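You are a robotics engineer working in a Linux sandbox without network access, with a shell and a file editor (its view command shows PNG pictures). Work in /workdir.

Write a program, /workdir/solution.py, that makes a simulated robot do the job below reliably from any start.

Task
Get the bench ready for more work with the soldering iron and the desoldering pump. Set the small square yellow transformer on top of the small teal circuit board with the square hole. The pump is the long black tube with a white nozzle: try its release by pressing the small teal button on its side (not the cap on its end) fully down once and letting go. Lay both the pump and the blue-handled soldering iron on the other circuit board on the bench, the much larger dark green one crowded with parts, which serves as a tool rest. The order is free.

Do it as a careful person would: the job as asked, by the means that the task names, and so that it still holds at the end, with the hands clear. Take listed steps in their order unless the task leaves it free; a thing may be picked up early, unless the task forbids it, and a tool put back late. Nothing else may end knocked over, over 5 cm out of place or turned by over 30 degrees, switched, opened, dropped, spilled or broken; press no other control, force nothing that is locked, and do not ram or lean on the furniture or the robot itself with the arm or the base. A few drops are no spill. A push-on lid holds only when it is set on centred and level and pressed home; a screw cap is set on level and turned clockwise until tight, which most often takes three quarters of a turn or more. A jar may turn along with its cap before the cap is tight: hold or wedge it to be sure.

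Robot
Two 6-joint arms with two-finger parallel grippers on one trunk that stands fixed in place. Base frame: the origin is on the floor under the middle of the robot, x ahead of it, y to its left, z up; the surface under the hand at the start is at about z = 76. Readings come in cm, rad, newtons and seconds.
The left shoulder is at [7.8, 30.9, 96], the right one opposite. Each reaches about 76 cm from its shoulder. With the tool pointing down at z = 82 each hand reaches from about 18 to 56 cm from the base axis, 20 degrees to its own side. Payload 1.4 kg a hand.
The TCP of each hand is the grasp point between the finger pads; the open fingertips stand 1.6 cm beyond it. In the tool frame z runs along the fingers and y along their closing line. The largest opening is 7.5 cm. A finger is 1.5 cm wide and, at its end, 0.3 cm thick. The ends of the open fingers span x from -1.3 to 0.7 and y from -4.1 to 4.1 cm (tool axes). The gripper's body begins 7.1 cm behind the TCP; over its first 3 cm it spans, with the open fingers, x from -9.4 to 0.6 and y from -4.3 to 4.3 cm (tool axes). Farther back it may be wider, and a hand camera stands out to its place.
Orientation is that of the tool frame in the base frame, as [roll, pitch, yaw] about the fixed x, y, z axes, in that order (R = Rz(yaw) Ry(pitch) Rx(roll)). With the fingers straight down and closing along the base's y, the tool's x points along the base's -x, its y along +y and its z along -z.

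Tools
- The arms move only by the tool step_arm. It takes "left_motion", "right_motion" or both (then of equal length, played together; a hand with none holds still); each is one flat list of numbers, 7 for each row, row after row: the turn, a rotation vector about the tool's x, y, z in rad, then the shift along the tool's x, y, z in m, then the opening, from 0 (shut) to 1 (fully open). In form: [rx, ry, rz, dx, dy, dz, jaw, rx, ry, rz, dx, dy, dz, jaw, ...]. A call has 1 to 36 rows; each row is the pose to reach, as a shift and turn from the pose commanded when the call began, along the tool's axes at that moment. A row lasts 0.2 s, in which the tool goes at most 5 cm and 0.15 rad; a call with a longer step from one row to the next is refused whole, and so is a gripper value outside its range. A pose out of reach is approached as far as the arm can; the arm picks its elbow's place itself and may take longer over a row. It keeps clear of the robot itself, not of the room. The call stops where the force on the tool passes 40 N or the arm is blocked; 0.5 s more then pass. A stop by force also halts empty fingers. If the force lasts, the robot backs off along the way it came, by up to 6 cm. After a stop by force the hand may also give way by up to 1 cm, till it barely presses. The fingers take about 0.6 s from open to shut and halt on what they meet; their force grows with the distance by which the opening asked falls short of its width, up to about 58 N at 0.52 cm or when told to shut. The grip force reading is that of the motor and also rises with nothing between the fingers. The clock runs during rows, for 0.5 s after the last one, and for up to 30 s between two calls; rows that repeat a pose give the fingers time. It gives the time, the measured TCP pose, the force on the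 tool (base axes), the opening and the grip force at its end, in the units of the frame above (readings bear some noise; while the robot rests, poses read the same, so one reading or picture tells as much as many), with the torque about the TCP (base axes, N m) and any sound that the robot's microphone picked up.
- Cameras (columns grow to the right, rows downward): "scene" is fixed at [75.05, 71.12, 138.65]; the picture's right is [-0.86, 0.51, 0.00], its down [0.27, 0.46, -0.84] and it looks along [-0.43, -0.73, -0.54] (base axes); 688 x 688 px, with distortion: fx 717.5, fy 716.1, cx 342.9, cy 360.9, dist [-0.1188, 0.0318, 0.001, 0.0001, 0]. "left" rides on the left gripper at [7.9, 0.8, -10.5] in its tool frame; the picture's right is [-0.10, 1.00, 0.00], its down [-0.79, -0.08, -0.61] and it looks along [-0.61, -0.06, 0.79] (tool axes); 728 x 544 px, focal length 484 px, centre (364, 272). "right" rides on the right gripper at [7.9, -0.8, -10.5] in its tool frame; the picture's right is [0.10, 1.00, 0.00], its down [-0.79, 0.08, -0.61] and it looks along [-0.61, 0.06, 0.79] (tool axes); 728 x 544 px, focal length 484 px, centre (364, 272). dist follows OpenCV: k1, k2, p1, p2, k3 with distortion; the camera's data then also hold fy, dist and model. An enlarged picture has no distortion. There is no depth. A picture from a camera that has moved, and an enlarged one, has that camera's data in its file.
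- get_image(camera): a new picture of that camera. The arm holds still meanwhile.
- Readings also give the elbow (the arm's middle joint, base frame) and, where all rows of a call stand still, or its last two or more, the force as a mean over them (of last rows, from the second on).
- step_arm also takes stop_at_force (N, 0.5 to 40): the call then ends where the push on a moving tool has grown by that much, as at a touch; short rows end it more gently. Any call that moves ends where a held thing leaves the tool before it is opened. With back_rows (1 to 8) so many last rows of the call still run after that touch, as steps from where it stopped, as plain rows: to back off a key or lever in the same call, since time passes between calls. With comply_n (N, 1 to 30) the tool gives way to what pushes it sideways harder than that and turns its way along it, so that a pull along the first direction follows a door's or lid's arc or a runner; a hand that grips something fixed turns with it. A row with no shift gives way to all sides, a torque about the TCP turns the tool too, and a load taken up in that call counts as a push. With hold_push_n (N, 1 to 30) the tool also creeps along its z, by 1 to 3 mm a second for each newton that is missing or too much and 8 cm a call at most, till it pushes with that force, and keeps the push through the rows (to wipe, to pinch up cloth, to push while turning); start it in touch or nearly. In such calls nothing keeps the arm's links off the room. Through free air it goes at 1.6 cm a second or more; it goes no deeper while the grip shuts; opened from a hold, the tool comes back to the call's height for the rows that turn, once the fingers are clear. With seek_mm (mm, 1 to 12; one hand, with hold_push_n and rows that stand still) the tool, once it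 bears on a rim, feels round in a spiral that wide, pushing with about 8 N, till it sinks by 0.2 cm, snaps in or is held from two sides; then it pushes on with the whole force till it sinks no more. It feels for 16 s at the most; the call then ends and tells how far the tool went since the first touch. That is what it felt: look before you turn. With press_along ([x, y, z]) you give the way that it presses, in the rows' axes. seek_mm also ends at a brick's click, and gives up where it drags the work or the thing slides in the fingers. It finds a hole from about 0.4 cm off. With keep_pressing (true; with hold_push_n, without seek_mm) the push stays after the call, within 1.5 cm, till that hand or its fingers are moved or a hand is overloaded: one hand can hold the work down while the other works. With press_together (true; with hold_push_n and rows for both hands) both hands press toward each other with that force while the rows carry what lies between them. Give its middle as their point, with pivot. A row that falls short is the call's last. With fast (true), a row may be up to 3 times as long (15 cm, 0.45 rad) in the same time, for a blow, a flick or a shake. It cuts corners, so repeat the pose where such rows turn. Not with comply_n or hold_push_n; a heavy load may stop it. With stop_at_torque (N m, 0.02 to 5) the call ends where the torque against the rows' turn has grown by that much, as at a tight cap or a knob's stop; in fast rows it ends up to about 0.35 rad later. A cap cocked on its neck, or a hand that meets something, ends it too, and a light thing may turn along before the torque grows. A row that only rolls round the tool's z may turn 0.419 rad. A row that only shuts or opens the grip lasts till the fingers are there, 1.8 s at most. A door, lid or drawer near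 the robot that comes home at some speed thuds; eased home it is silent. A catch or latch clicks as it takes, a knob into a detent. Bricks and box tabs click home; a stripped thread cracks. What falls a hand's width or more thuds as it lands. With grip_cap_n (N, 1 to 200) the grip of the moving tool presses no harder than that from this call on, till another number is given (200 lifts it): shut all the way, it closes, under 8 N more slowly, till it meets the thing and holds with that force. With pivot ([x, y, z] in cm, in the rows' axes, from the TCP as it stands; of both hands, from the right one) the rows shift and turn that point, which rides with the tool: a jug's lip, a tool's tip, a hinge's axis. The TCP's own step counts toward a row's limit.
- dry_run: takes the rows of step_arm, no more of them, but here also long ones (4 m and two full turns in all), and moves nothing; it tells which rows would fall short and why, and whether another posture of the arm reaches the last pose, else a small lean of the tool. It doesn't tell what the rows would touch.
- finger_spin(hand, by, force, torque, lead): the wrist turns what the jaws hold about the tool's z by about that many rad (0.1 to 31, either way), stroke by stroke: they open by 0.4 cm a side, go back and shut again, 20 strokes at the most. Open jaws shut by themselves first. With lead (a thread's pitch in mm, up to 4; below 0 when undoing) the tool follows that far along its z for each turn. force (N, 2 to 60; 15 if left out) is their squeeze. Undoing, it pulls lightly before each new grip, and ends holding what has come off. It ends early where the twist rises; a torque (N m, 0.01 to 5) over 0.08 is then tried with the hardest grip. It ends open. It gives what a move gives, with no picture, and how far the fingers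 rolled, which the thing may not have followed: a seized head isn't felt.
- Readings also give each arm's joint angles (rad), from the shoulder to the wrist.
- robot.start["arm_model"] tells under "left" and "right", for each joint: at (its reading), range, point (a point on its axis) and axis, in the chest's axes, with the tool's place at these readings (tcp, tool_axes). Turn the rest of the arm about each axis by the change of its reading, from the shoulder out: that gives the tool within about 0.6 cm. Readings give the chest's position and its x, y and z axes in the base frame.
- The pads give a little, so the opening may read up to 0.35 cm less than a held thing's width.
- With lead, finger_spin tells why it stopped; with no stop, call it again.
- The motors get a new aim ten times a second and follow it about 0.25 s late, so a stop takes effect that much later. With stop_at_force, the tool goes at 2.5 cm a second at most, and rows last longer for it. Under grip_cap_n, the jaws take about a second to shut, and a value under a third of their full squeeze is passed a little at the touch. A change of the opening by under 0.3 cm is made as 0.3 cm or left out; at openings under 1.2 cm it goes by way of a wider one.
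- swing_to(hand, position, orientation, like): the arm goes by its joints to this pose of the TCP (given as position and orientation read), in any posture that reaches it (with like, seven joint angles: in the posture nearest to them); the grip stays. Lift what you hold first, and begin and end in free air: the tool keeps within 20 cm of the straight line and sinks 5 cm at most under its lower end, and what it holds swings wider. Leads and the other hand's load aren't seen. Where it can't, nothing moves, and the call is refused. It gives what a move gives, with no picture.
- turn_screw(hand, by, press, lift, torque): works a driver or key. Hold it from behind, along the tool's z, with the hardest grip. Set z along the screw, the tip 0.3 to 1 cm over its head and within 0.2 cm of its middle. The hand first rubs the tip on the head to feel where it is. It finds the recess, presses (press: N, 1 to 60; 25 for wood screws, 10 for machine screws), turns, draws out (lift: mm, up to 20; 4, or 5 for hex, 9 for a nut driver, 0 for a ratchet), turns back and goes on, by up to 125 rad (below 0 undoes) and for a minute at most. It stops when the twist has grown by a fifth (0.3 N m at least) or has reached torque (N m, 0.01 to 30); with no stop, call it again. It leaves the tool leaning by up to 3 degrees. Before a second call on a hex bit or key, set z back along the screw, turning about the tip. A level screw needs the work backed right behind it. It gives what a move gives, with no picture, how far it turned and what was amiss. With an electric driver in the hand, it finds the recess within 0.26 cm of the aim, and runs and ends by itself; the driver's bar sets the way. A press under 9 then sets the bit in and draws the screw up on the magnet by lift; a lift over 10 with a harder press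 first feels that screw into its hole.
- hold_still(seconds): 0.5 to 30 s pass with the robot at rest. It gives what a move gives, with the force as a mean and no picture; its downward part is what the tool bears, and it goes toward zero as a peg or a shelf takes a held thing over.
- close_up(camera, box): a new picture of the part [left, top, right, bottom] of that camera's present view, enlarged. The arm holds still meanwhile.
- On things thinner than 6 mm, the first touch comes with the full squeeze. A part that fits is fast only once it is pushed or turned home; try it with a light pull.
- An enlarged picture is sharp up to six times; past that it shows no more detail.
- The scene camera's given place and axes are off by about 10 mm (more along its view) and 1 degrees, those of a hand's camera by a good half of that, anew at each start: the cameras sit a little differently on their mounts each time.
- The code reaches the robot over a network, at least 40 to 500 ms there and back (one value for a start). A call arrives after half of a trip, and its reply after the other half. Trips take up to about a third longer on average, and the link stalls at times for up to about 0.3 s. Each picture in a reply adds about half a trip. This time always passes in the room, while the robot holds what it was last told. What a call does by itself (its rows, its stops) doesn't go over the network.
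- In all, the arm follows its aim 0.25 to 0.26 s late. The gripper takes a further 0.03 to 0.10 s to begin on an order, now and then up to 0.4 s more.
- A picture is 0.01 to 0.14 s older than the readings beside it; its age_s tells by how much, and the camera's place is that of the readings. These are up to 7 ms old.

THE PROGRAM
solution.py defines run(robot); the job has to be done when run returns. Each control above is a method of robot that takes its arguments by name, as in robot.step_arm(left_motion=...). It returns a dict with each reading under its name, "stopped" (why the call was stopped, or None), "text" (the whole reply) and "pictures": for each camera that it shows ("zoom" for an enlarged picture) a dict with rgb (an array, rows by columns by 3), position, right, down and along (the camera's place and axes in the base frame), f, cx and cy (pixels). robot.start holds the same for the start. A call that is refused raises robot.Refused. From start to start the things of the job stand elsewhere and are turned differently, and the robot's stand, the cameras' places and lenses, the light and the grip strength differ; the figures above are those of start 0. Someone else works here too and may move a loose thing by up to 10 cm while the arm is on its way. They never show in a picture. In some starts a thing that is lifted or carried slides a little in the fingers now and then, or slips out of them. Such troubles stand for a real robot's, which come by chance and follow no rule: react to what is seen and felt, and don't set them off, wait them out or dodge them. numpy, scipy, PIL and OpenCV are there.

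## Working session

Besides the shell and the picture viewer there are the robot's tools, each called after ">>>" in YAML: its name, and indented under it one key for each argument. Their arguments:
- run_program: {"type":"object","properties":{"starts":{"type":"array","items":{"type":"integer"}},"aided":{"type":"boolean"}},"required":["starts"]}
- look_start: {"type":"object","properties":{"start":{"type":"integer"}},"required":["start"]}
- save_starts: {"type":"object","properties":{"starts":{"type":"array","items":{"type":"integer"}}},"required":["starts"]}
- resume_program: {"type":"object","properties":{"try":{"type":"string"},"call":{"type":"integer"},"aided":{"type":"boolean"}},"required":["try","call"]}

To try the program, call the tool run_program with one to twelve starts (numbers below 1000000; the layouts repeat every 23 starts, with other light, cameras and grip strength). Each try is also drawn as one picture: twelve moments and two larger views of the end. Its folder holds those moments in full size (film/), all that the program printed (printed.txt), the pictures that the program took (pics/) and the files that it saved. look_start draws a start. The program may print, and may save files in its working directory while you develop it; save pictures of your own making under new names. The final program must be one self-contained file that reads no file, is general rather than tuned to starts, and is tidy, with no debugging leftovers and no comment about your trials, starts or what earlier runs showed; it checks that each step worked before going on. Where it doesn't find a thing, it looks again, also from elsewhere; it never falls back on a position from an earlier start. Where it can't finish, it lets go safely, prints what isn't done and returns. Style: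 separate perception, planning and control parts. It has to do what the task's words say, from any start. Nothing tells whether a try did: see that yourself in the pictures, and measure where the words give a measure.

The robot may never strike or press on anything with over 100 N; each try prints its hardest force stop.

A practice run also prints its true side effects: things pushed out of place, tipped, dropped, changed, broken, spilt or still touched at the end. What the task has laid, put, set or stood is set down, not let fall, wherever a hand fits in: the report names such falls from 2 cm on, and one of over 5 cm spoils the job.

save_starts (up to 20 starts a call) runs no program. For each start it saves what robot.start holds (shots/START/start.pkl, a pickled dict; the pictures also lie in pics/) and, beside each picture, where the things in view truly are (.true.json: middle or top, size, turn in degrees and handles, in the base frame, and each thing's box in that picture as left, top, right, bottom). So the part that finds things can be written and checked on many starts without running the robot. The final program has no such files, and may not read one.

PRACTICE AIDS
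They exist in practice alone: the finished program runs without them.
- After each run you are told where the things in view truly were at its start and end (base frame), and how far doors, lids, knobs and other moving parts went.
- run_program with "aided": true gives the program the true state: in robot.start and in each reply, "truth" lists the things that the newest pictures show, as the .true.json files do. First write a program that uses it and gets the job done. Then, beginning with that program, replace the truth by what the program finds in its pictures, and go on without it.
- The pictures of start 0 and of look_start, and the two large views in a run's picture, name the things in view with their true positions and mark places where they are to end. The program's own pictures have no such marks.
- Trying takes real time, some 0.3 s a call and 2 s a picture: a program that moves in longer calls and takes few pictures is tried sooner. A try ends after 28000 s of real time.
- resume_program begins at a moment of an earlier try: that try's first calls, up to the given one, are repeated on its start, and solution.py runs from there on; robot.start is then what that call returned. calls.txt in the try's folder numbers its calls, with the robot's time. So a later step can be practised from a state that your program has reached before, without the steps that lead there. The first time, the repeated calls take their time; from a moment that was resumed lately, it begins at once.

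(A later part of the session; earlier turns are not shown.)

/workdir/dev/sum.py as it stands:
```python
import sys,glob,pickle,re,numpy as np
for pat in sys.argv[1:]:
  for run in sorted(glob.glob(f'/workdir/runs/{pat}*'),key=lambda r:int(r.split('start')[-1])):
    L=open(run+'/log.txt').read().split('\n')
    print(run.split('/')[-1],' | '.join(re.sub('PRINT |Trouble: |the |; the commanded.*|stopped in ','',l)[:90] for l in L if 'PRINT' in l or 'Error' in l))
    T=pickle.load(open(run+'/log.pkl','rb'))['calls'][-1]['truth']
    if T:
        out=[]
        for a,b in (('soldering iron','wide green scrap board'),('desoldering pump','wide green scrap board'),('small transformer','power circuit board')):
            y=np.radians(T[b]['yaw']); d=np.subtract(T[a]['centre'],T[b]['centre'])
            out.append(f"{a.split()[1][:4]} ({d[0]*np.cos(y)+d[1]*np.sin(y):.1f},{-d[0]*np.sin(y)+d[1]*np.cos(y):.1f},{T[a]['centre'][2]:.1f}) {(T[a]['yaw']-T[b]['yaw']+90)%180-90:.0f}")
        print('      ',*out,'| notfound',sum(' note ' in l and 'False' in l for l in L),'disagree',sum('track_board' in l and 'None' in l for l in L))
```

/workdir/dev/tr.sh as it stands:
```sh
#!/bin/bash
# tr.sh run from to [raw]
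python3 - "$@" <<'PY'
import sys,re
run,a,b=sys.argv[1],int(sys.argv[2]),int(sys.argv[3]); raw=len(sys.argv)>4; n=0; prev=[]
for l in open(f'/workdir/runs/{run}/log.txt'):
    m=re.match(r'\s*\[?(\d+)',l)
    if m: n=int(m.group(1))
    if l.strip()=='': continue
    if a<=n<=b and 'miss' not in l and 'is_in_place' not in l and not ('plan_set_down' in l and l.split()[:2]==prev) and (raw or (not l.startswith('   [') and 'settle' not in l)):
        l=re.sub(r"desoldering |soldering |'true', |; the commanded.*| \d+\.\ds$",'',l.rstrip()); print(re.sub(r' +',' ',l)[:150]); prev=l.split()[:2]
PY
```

>>> run_program:
  starts: [11,10,7,5,21,16]
  aided: true

```text
start 11: the program ran to its end; ended at 1444 s after 597 calls; force stops 0; side effects: none; picture: runs/011_start11/film.png
truly, at the start (base frame, cm): small transformer middle [29.5, 12.7, 76.6], turned 96.0 degrees; power circuit board middle [31.7, -0.9, 76.9], turned 14.0 degrees; pump release button middle [44.5, 14.8, 77.9], slid to -0.0 (shut 0.0, open 0.2); desoldering pump middle [46.6, 12.6, 77.1], turned -63.0 degrees; wide green scrap board middle [42.0, -26.5, 76.8], turned 69.0 degrees; soldering iron middle [52.4, -8.3, 77.1], turned 0.0 degrees; iron temperature wheel middle [46.3, -8.5, 77.7], turned to 25.0 degrees (shut -125.0, open 125.0); pump plunger middle [43.0, 19.5, 77.1], slid to -0.0 (shut 0.0, open 4.0); soldering iron cord middle [61.5, 5.6, 77.0]; large screwdriver middle [76.0, 23.5, 77.1], turned -15.0 degrees
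truly, at the end (base frame, cm): small transformer middle [32.6, -1.9, 78.3], turned 44.0 degrees; power circuit board middle [31.5, -1.1, 76.9], turned 12.0 degrees; pump release button middle [42.3, 12.7, 76.5], slid to -0.0 (shut 0.0, open 0.2); desoldering pump middle [45.3, 12.1, 77.1], turned -30.0 degrees; wide green scrap board middle [42.0, -26.5, 76.8], turned 69.0 degrees; soldering iron middle [44.7, -27.3, 78.0], turned 58.0 degrees; iron temperature wheel middle [41.8, -32.4, 79.4], turned to 25.0 degrees (shut -125.0, open 125.0); pump plunger middle [38.6, 15.9, 77.1], slid to -0.0 (shut 0.0, open 4.0); soldering iron cord middle [55.6, -14.2, 77.1]; white solvent dish middle [64.0, -39.0, 77.7], turned -90.0 degrees
truly, parts that move: pump release button slides from 0 (shut) to 2 (open) mm: -0 at the start, -0 to -0 on the way, -0 at the end; iron temperature wheel turns from -125 (shut) to 125 (open) degrees: 25 at the start, 25 to 25 on the way, 25 at the end; pump plunger slides from 0 (shut) to 40 (open) mm: -0 at the start, -0 to -0 on the way, -0 at the end; nipper handle turns from 0 (shut) to 30 (open) degrees: 29.8 at the start, 29.8 to 29.8 on the way, 29.8 at the end; bench outlet switch turns from -12 (shut) to 12 (open) degrees: -12 at the start, -12 to -12 on the way, -12 at the end
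597 (1 troubles) Not done: the desoldering pump is not on the green board; the pump's release is not tried

start 10: the program ran to its end; ended at 621 s after 269 calls; force stops 0; side effects: none; picture: runs/011_start10/film.png
truly, at the start (base frame, cm): small transformer middle [40.3, 11.5, 76.6], turned 159.0 degrees; power circuit board middle [36.0, -6.3, 76.9], turned -99.0 degrees; pump release button middle [54.7, 11.8, 78.0], slid to -0.0 (shut 0.0, open 0.2); desoldering pump middle [54.9, 8.9, 77.1], turned -101.0 degrees; wide green scrap board middle [44.0, -35.3, 76.8], turned 56.0 degrees; soldering iron middle [57.3, -8.2, 77.1], turned 0.0 degrees; iron temperature wheel middle [51.3, -8.4, 77.7], turned to 25.0 degrees (shut -125.0, open 125.0); pump plunger middle [56.4, 16.4, 77.2], slid to -0.0 (shut 0.0, open 4.0); soldering iron cord middle [67.3, 6.1, 76.7]; white solvent dish middle [69.0, -39.0, 77.7], turned -90.0 degrees
truly, at the end (base frame, cm): small transformer middle [34.5, -7.4, 78.3], turned 156.0 degrees; power circuit board middle [36.0, -6.3, 76.9], turned -99.0 degrees; pump release button middle [39.4, -37.4, 78.3], slid to -0.0 (shut 0.0, open 0.2); desoldering pump middle [41.4, -35.0, 77.9], turned 70.0 degrees; wide green scrap board middle [43.9, -35.2, 76.8], turned 56.0 degrees; soldering iron middle [47.0, -36.7, 77.8], turned 48.0 degrees; pump plunger middle [38.8, -42.3, 77.5], slid to -0.0 (shut 0.0, open 4.0); iron temperature wheel middle [43.1, -41.2, 78.9], turned to 25.0 degrees (shut -125.0, open 125.0); soldering iron cord middle [59.9, -20.8, 77.2]
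truly, parts that move: pump release button slides from 0 (shut) to 2 (open) mm: -0 at the start, -0 to 2 on the way, -0 at the end; iron temperature wheel turns from -125 (shut) to 125 (open) degrees: 25 at the start, 25 to 25 on the way, 25 at the end; pump plunger slides from 0 (shut) to 40 (open) mm: -0 at the start, -0 to -0 on the way, -0 at the end; nipper handle turns from 0 (shut) to 30 (open) degrees: 29.8 at the start, 29.8 to 29.8 on the way, 29.8 at the end
269 (0 troubles) The job is done.

start 7: the program ran to its end; ended at 1283 s after 606 calls; force stops 0; side effects: none; picture: runs/011_start7/film.png
truly, at the start (base frame, cm): small transformer middle [43.2, 30.2, 76.6], turned -20.0 degrees; power circuit board middle [35.8, 7.6, 76.9], turned -102.0 degrees; pump release button middle [46.7, 20.3, 78.1], slid to -0.0 (shut 0.0, open 0.2); desoldering pump middle [44.0, 19.0, 77.1], turned -166.0 degrees; wide green scrap board middle [44.4, -25.6, 76.8], turned -170.0 degrees; soldering iron middle [57.4, 1.7, 77.1], turned 0.0 degrees; iron temperature wheel middle [51.3, 1.5, 77.8], turned to 25.0 degrees (shut -125.0, open 125.0); pump plunger middle [51.5, 20.9, 77.1], slid to -0.0 (shut 0.0, open 4.0)
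truly, at the end (base frame, cm): small transformer middle [34.2, 6.8, 78.3], turned -41.0 degrees; power circuit board middle [35.7, 7.6, 76.9], turned -101.0 degrees; desoldering pump middle [51.9, 16.8, 77.1], turned -119.0 degrees; wide green scrap board middle [44.4, -25.6, 76.8], turned -170.0 degrees; soldering iron middle [46.2, -27.8, 77.9], turned 9.0 degrees; iron temperature wheel middle [40.3, -28.7, 79.0], turned to 25.0 degrees (shut -125.0, open 125.0); pump plunger middle [55.6, 23.6, 77.1], slid to -0.0 (shut 0.0, open 4.0)
truly, parts that move: pump release button slides from 0 (shut) to 2 (open) mm: -0 at the start, -0 to -0 on the way, -0 at the end; iron temperature wheel turns from -125 (shut) to 125 (open) degrees: 25 at the start, 25 to 25 on the way, 25 at the end; pump plunger slides from 0 (shut) to 40 (open) mm: -0 at the start, -0 to -0 on the way, -0 at the end; nipper handle turns from 0 (shut) to 30 (open) degrees: 29.8 at the start, 29.8 to 29.8 on the way, 29.8 at the end
606 (5 troubles) Not done: the desoldering pump is not on the green board; the pump's release is not tried

start 5: the program ran to its end; ended at 586 s after 325 calls; force stops 0; side effects: none; picture: runs/011_start5/film.png
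truly, at the start (base frame, cm): small transformer middle [36.4, 15.4, 76.6], turned -148.0 degrees; power circuit board middle [31.0, 4.3, 76.9], turned -102.0 degrees; pump release button middle [46.3, 21.3, 77.9], slid to -0.0 (shut 0.0, open 0.2); desoldering pump middle [47.1, 18.4, 77.1], turned -91.0 degrees; wide green scrap board middle [40.0, -26.2, 76.8], turned 89.0 degrees; soldering iron middle [52.0, -7.4, 77.1], turned 3.0 degrees; iron temperature wheel middle [46.0, -7.9, 77.7], turned to 25.0 degrees (shut -125.0, open 125.0); pump plunger middle [47.1, 26.1, 77.1], slid to -0.0 (shut 0.0, open 4.0); soldering iron cord middle [60.7, 7.6, 76.9]
truly, at the end (base frame, cm): small transformer middle [29.7, 3.4, 78.3], turned 124.0 degrees; power circuit board middle [31.0, 4.3, 76.9], turned -102.0 degrees; pump release button middle [36.1, -29.6, 77.8], slid to -0.0 (shut 0.0, open 0.2); desoldering pump middle [37.4, -26.8, 78.1], turned 88.0 degrees; wide green scrap board middle [39.8, -26.2, 76.8], turned 89.0 degrees; soldering iron middle [42.2, -26.1, 78.4], turned -87.0 degrees; pump plunger middle [37.1, -34.5, 77.4], slid to -0.0 (shut 0.0, open 4.0); iron temperature wheel middle [41.7, -20.1, 78.6], turned to 25.0 degrees (shut -125.0, open 125.0); white solvent dish middle [64.0, -34.0, 77.7], turned -90.0 degrees; large screwdriver middle [76.0, 28.5, 77.1], turned -15.0 degrees
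truly, parts that move: pump release button slides from 0 (shut) to 2 (open) mm: -0 at the start, -0 to 2 on the way, -0 at the end; iron temperature wheel turns from -125 (shut) to 125 (open) degrees: 25 at the start, 25 to 25 on the way, 25 at the end; pump plunger slides from 0 (shut) to 40 (open) mm: -0 at the start, -0 to -0 on the way, -0 at the end; nipper handle turns from 0 (shut) to 30 (open) degrees: 29.8 at the start, 29.8 to 29.8 on the way, 29.8 at the end; bench outlet switch turns from -12 (shut) to 12 (open) degrees: -12 at the start, -12 to -12 on the way, -12 at the end
325 (1 troubles) The job is done.

start 21: the program ran to its end; ended at 506 s after 258 calls; force stops 0; side effects: none; picture: runs/011_start21/film.png
truly, at the start (base frame, cm): small transformer middle [28.0, 27.3, 76.6], turned -111.0 degrees; power circuit board middle [33.1, 9.1, 76.9], turned -108.0 degrees; pump release button middle [44.7, 17.4, 77.9], slid to -0.0 (shut 0.0, open 0.2); desoldering pump middle [46.8, 15.2, 77.1], turned -63.0 degrees; wide green scrap board middle [40.6, -15.0, 76.8], turned 30.0 degrees; soldering iron middle [52.4, 1.7, 77.1], turned 0.0 degrees; pump plunger middle [43.3, 22.1, 77.1], slid to -0.0 (shut 0.0, open 4.0); iron temperature wheel middle [46.3, 1.5, 77.7], turned to 25.0 degrees (shut -125.0, open 125.0); soldering iron cord middle [60.2, 15.8, 76.7]; large screwdriver middle [76.0, 33.5, 77.1], turned -15.0 degrees; wire nippers middle [75.8, 38.7, 76.7], turned 5.0 degrees; nipper handle middle [76.5, 34.0, 77.8], turned to 29.8 degrees (shut 0.0, open 30.0)
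truly, at the end (base frame, cm): small transformer middle [31.5, 8.0, 78.3], turned 132.0 degrees; power circuit board middle [33.1, 9.1, 76.9], turned -108.0 degrees; pump release button middle [42.2, -13.5, 79.1], slid to -0.0 (shut 0.0, open 0.2); desoldering pump middle [39.6, -14.5, 77.8], turned -154.0 degrees; wide green scrap board middle [40.6, -15.0, 76.8], turned 30.0 degrees; soldering iron middle [42.5, -17.4, 77.8], turned 30.0 degrees; iron temperature wheel middle [37.3, -20.3, 78.9], turned to 25.0 degrees (shut -125.0, open 125.0); pump plunger middle [46.5, -11.1, 78.2], slid to -0.0 (shut 0.0, open 4.0); white solvent dish middle [64.0, -29.0, 77.7], turned -90.0 degrees
truly, parts that move: pump release button slides from 0 (shut) to 2 (open) mm: -0 at the start, -0 to 2 on the way, -0 at the end; pump plunger slides from 0 (shut) to 40 (open) mm: -0 at the start, -0 to -0 on the way, -0 at the end; iron temperature wheel turns from -125 (shut) to 125 (open) degrees: 25 at the start, 25 to 25 on the way, 25 at the end; nipper handle turns from 0 (shut) to 30 (open) degrees: 29.8 at the start, 29.8 to 29.8 on the way, 29.8 at the end
258 (0 troubles) The job is done.

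start 16: the program ran to its end; ended at 504 s after 266 calls; force stops 0; side effects: none; picture: runs/011_start16/film.png
truly, at the start (base frame, cm): small transformer middle [36.1, 11.2, 76.6], turned 127.0 degrees; power circuit board middle [32.8, -3.3, 76.9], turned 163.0 degrees; pump release button middle [47.2, 15.1, 77.9], slid to -0.0 (shut 0.0, open 0.2); desoldering pump middle [48.0, 12.2, 77.1], turned -90.0 degrees; wide green scrap board middle [41.7, -22.8, 76.8], turned -172.0 degrees; soldering iron middle [52.4, -3.3, 77.2], turned 0.0 degrees; iron temperature wheel middle [46.4, -3.5, 77.9], turned to 25.0 degrees (shut -125.0, open 125.0); pump plunger middle [48.0, 19.9, 77.1], slid to -0.0 (shut 0.0, open 4.0); white solvent dish middle [64.0, -34.0, 77.7], turned -90.0 degrees; soldering iron cord middle [61.9, 11.1, 76.7]; steel parts dish middle [72.0, -23.0, 77.0], turned -90.0 degrees
truly, at the end (base frame, cm): small transformer middle [31.3, -2.0, 78.3], turned 45.0 degrees; power circuit board middle [32.7, -3.3, 76.9], turned 164.0 degrees; pump release button middle [38.5, -25.1, 78.8], slid to -0.0 (shut 0.0, open 0.2); desoldering pump middle [41.5, -25.4, 78.1], turned 15.0 degrees; wide green scrap board middle [41.7, -22.8, 76.8], turned -172.0 degrees; soldering iron middle [41.4, -19.7, 78.1], turned 8.0 degrees; pump plunger middle [34.1, -27.3, 78.9], slid to -0.0 (shut 0.0, open 4.0); iron temperature wheel middle [35.5, -20.9, 78.1], turned to 25.0 degrees (shut -125.0, open 125.0); white solvent dish middle [64.0, -34.0, 77.7], turned -90.0 degrees
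truly, parts that move: pump release button slides from 0 (shut) to 2 (open) mm: -0 at the start, -0 to 2 on the way, -0 at the end; iron temperature wheel turns from -125 (shut) to 125 (open) degrees: 25 at the start, 25 to 25 on the way, 25 at the end; pump plunger slides from 0 (shut) to 40 (open) mm: -0 at the start, -0 to -0 on the way, -0 at the end; nipper handle turns from 0 (shut) to 30 (open) degrees: 29.8 at the start, 29.8 to 29.8 on the way, 29.8 at the end; bench outlet switch turns from -12 (shut) to 12 (open) degrees: -12 at the start, -12 to -12 on the way, -12 at the end
266 (0 troubles) The job is done.
```

```bash
cd /workdir/dev && ls ../runs | grep 011 && python sum.py 011; echo; ./tr.sh 011_start11 39 200 | cut -c1-140; echo ...; ./tr.sh 011_start7 39 260 | cut -c1-140
```

```text
011_start10
011_start11
011_start16
011_start21
011_start5
011_start7
011_start5 127 there is no way to bring both hands to pump | 325 The job is done.
       iron (0.1,-2.4,78.4) 4 pump (-0.6,2.4,78.1) -1 tran (1.2,-1.1,78.3) 46 | notfound 0 disagree 0
011_start7 168 there is no way to bring both hands to pump | 250 there is no way to bring both hands to pump | 288 desoldering pump is no longer where it was seen | 359 there is no way to bring both hands to pump | 445 there is no way to bring both hands to pump | 606 Not done: desoldering pump is not on green board; pump's release is not tried
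       iron (-1.4,2.5,77.9) -1 pump (-14.7,-40.5,77.1) 51 tran (1.1,-1.3,78.3) 60 | notfound 0 disagree 0
011_start10 269 The job is done.
       iron (0.5,-3.4,77.8) -8 pump (-1.2,2.2,77.9) 14 tran (1.3,-1.3,78.3) 75 | notfound 0 disagree 1
011_start11 284 left arm stopped: row 7 (left hand): held thing left tool | 597 Not done: desoldering pump is not on green board; pump's release is not tried
       iron (0.2,-2.8,78.0) -11 pump (37.2,10.8,77.1) 81 tran (0.9,-1.0,78.3) 32 | notfound 0 disagree 0
011_start16 266 The job is done.
       iron (-0.1,-3.1,78.1) 0 pump (0.6,2.5,78.1) 7 tran (1.7,-0.9,78.3) 61 | notfound 0 disagree 0
011_start21 258 The job is done.
       iron (0.4,-3.0,77.8) 0 pump (-0.6,0.9,77.8) -4 tran (1.5,-1.2,78.3) 60 | notfound 0 disagree 0

calibrated 14.7 [ 0.83 -1.92 1.87 0.64 0.5 -2.21] [-0.64 -1.2 1.39 2.81 -1.15 0.76]
39 note iron True (50.81,-8.55,77.21|y-2 e3 r-0) [0.75] ([52.4, -8.3, 77.1], 0.0)
39 note pump True (45.11,12.42,77.16|y-64 e1 r44) [0.8] ([46.6, 12.6, 77.1], -63.0)
39 note transformer True (28.00,12.80,76.75|y95 e0 r-0) [0.62] ([29.5, 12.7, 76.6], 96.0)
39 note green board True (40.00,-26.60,76.75|y68 e0 r0) [0.79] ([42.0, -26.5, 76.8], 69.0)
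39 note teal board True (30.00,-1.00,76.85|y14 e0 r0) [0.68] ([31.7, -0.9, 76.9], 14.0)
45 note pump True (45.10,12.29,77.23|y-63 e1 r44) [0.9] ([46.6, 12.6, 77.1], -63.0)
45 cord_passes [-0.7..1.0#18 -1.1..0.5#17] [0.9] 
52 note green board True (40.00,-26.60,76.75|y68 e0 r0) [0.81] ([42.0, -26.5, 76.8], 69.0)
58 note iron True (50.97,-8.49,77.20|y-1 e4 r-0) [0.77] ([52.4, -8.3, 77.1], 0.0)
58 plan_grasp iron [0.11 right G(0.3,0,10,0)] 
61 track_thing iron (50.93,-8.43,77.20|y-1 e4 r-0) [0.89] ([52.4, -8.3, 77.1], 0.0)
64 track_thing iron (50.87,-8.48,77.20|y-1 e4 r-0) [0.84] ([52.4, -8.3, 77.1], 0.0)
69 plan_set_down iron [0.76 (42.37,-27.94,78.22|y-112 e-10 r180)] 
71 track_board green board (39.95,-26.49,76.75|y68 e0 r0) [0.84] ([42.0, -26.5, 76.8], 69.0)
78 lower True (42.20,-27.61,79.11|y-112 e-10 r179) [0.84] 
89 note green board True (40.00,-26.60,76.75|y68 e0 r0) [0.85] ([42.0, -26.5, 76.8], 69.0)
95 note iron True (43.01,-27.34,78.23|y59 e-1 r0) [0.84] ([44.7, -27.3, 78.0], 58.0)
101 note green board True (40.00,-26.60,76.75|y68 e0 r0) [0.82] ([42.0, -26.5, 76.8], 69.0)
108 note pump True (43.74,11.67,77.23|y-63 e1 r106) [0.78] ([45.2, 11.9, 77.1], -63.0)
108 plan_grasp pump [8.26 right G(4.8,0,0,10)] 
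108 plan_grasp pump [0.31 left G(1.0,0,0,0)] 
111 track_thing pump (43.82,11.79,77.23|y-63 e1 r107) [0.79] ([45.2, 11.9, 77.1], -63.0)
114 track_thing pump (43.79,11.80,77.23|y-63 e1 r107) [0.59] ([45.2, 11.9, 77.1], -63.0)
118 plan_set_down pump [0.18 (44.43,11.75,77.87|y150 e0 r180)] 
128 lower True (44.55,11.56,78.04|y150 e-0 r180) [0.59] 
139 note green board True (40.00,-26.60,76.75|y68 e0 r0) [0.82] ([42.0, -26.5, 76.8], 69.0)
147 note pump True (43.96,11.77,77.24|y-31 e2 r106) [0.7] ([45.5, 12.0, 77.1], -30.0)
147 plan_grasp pump [23.37 right G(4.8,180,0,-20)] 
147 plan_grasp pump [0.30 left G(1.0,0,0,0)] 
150 track_thing pump (44.11,11.95,77.24|y-31 e2 r99) [0.79] ([45.5, 12.0, 77.1], -30.0)
153 track_thing pump (44.19,11.85,77.24|y-31 e2 r99) [0.39] ([45.5, 12.0, 77.1], -30.0)
159 plan_set_down pump [0.18 (44.43,11.75,77.87|y150 e0 r180)] 
169 lower True (44.58,11.64,78.04|y150 e-0 r180) [0.39] 
180 note green board True (40.00,-26.60,76.75|y68 e0 r0) [0.83] ([42.0, -26.5, 76.8], 69.0)
188 note pump True (44.24,11.69,77.22|y-31 e1 r108) [0.73] ([45.7, 11.9, 77.1], -30.0)
188 plan_grasp pump [24.67 left G(4.8,0,5,25)] 
188 plan_grasp pump [0.30 left G(1.0,0,0,0)] 
191 track_thing pump (44.27,11.70,77.22|y-30 e1 r107) [0.79] ([45.7, 11.9, 77.1], -30.0)
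194 track_thing pump (44.27,11.70,77.22|y-30 e1 r107) [0.39] ([45.7, 11.9, 77.1], -30.0)
199 plan_set_down pump [0.18 (44.43,11.75,77.87|y150 e0 r180)] 
...
calibrated 14.6 [ 1.44 -1.45 0.92 -2.31 -0.14 -0.26] [-0.93 -1.81 1.77 1.11 -0.1 -0.52]
39 note iron True (57.04,0.56,77.19|y-1 e3 r-0) [0.76] ([57.4, 1.7, 77.1], 0.0)
39 note pump True (43.89,18.15,77.06|y-166 e-0 r27) [0.74] ([44.0, 19.0, 77.1], -166.0)
39 note transformer True (43.43,29.29,76.75|y158 e0 r0) [0.66] ([43.2, 30.2, 76.6], -20.0)
39 note green board True (43.20,-26.60,76.75|y10 e0 r0) [0.84] ([44.4, -25.6, 76.8], -170.0)
39 note teal board True (35.20,7.00,76.85|y-102 e0 r0) [0.71] ([35.8, 7.6, 76.9], -102.0)
45 note pump True (43.80,18.09,77.17|y-166 e0 r26) [0.87] ([44.0, 19.0, 77.1], -166.0)
45 cord_passes [- -7.5..-4.3#33] [0.87] 
52 note green board True (43.60,-26.60,76.75|y10 e0 r0) [0.86] ([44.4, -25.6, 76.8], -170.0)
59 note iron True (56.79,0.43,77.22|y-2 e1 r-0) [0.86] ([57.4, 1.7, 77.1], 0.0)
59 plan_grasp iron [1.18 right G(0.3,0,30,5)] 
63 track_thing iron (56.87,0.46,77.22|y-2 e1 r-0) [0.84] ([57.4, 1.7, 77.1], 0.0)
66 track_thing iron (56.67,0.47,77.22|y-2 e1 r-0) [0.7] ([57.4, 1.7, 77.1], 0.0)
72 plan_set_down iron [-0.13 (43.36,-29.38,78.17|y-170 e-30 r180)] 
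74 track_board green board (43.41,-26.52,76.75|y10 e0 r0) [0.7] ([44.4, -25.6, 76.8], -170.0)
80 lower True (43.92,-29.23,79.41|y-170 e-31 r180) [0.7] 
91 note green board True (43.60,-26.60,76.75|y10 e0 r0) [0.86] ([44.4, -25.6, 76.8], -170.0)
97 note iron True (45.46,-28.77,78.05|y8 e-0 r0) [0.83] ([46.2, -27.8, 77.9], 9.0)
103 note green board True (43.60,-26.60,76.75|y10 e0 r0) [0.86] ([44.4, -25.6, 76.8], -170.0)
110 note pump True (44.62,15.16,77.23|y-167 e1 r-120) [0.81] ([44.7, 16.1, 77.1], -165.0)
116 note pump True (44.61,15.16,77.19|y-167 e1 r-120) [0.89] ([44.7, 16.1, 77.1], -165.0)
116 plan_grasp pump [26.79 left G(4.8,180,35,-25)] 
116 plan_grasp pump [0.31 left G(1.0,180,0,0)] 
119 track_thing pump (44.76,15.17,77.19|y-166 e1 r-118) [0.54] ([44.7, 16.1, 77.1], -165.0)
122 track_thing pump None [0.16] ([44.7, 16.1, 77.1], -165.0)
127 plan_set_down pump [1.00 (51.25,14.70,77.87|y-120 e0 r180)] 
137 lower True (51.28,14.70,77.92|y-120 e0 r-180) [0.16] 
148 note green board True (43.60,-26.60,76.75|y10 e0 r0) [0.86] ([44.4, -25.6, 76.8], -170.0)
156 note pump True (51.72,15.84,77.38|y-122 e0 r-0) [0.57] ([52.0, 17.0, 77.1], -120.0)
156 plan_grasp pump [0.51 left G(4.8,180,0,0)] 
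159 track_thing pump (51.90,15.94,77.38|y-121 e0 r-0) [0.56] ([52.0, 17.0, 77.1], -120.0)
162 track_thing pump (51.85,15.96,77.38|y-121 e0 r-95) [0.59] ([52.0, 17.0, 77.1], -120.0)
168 PRINT Trouble: there is no way to bring both hands to the pump
168 plan_set_down pump [1.02 (39.41,18.65,77.87|y150 e0 r180)] 
178 lower True (39.23,18.87,78.14|y150 e1 r-180) [0.59] 
194 note green board True (43.60,-26.60,76.75|y10 e0 r0) [0.86] ([44.4, -25.6, 76.8], -170.0)
201 note pump True (43.80,15.89,77.25|y149 e-0 r-118) [0.93] ([44.0, 16.9, 77.1], 150.0)
201 plan_grasp pump [9.91 right G(4.8,180,5,20)] 
201 plan_grasp pump [0.30 left G(1.0,180,0,0)] 
204 track_thing pump (43.86,16.02,77.25|y149 e-0 r-115) [0.76] ([44.0, 16.9, 77.1], 150.0)
207 track_thing pump (43.94,15.96,77.25|y149 e-0 r-115) [0.33] ([44.0, 16.9, 77.1], 150.0)
211 plan_set_down pump [1.00 (51.25,14.70,77.87|y-120 e0 r180)] 
221 lower True (51.30,14.76,78.28|y-120 e0 r180) [0.33] 
232 note green board True (43.60,-26.60,76.75|y10 e0 r0) [0.85] ([44.4, -25.6, 76.8], -170.0)
240 note pump True (51.75,15.87,77.38|y-121 e0 r-0) [0.58] ([52.0, 17.0, 77.1], -119.0)
240 plan_grasp pump [0.51 left G(4.8,180,0,0)] 
243 track_thing pump (51.91,15.98,77.38|y-120 e0 r-0) [0.59] ([52.0, 17.0, 77.1], -119.0)
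246 track_thing pump (51.90,16.01,77.38|y-120 e1 r-94) [0.52] ([52.0, 17.0, 77.1], -119.0)
250 PRINT Trouble: there is no way to bring both hands to the pump
250 plan_set_down pump [1.02 (39.41,18.65,77.87|y150 e0 r180)] 
259 lower True (39.30,18.71,78.21|y150 e1 r-180) [0.52] 
```

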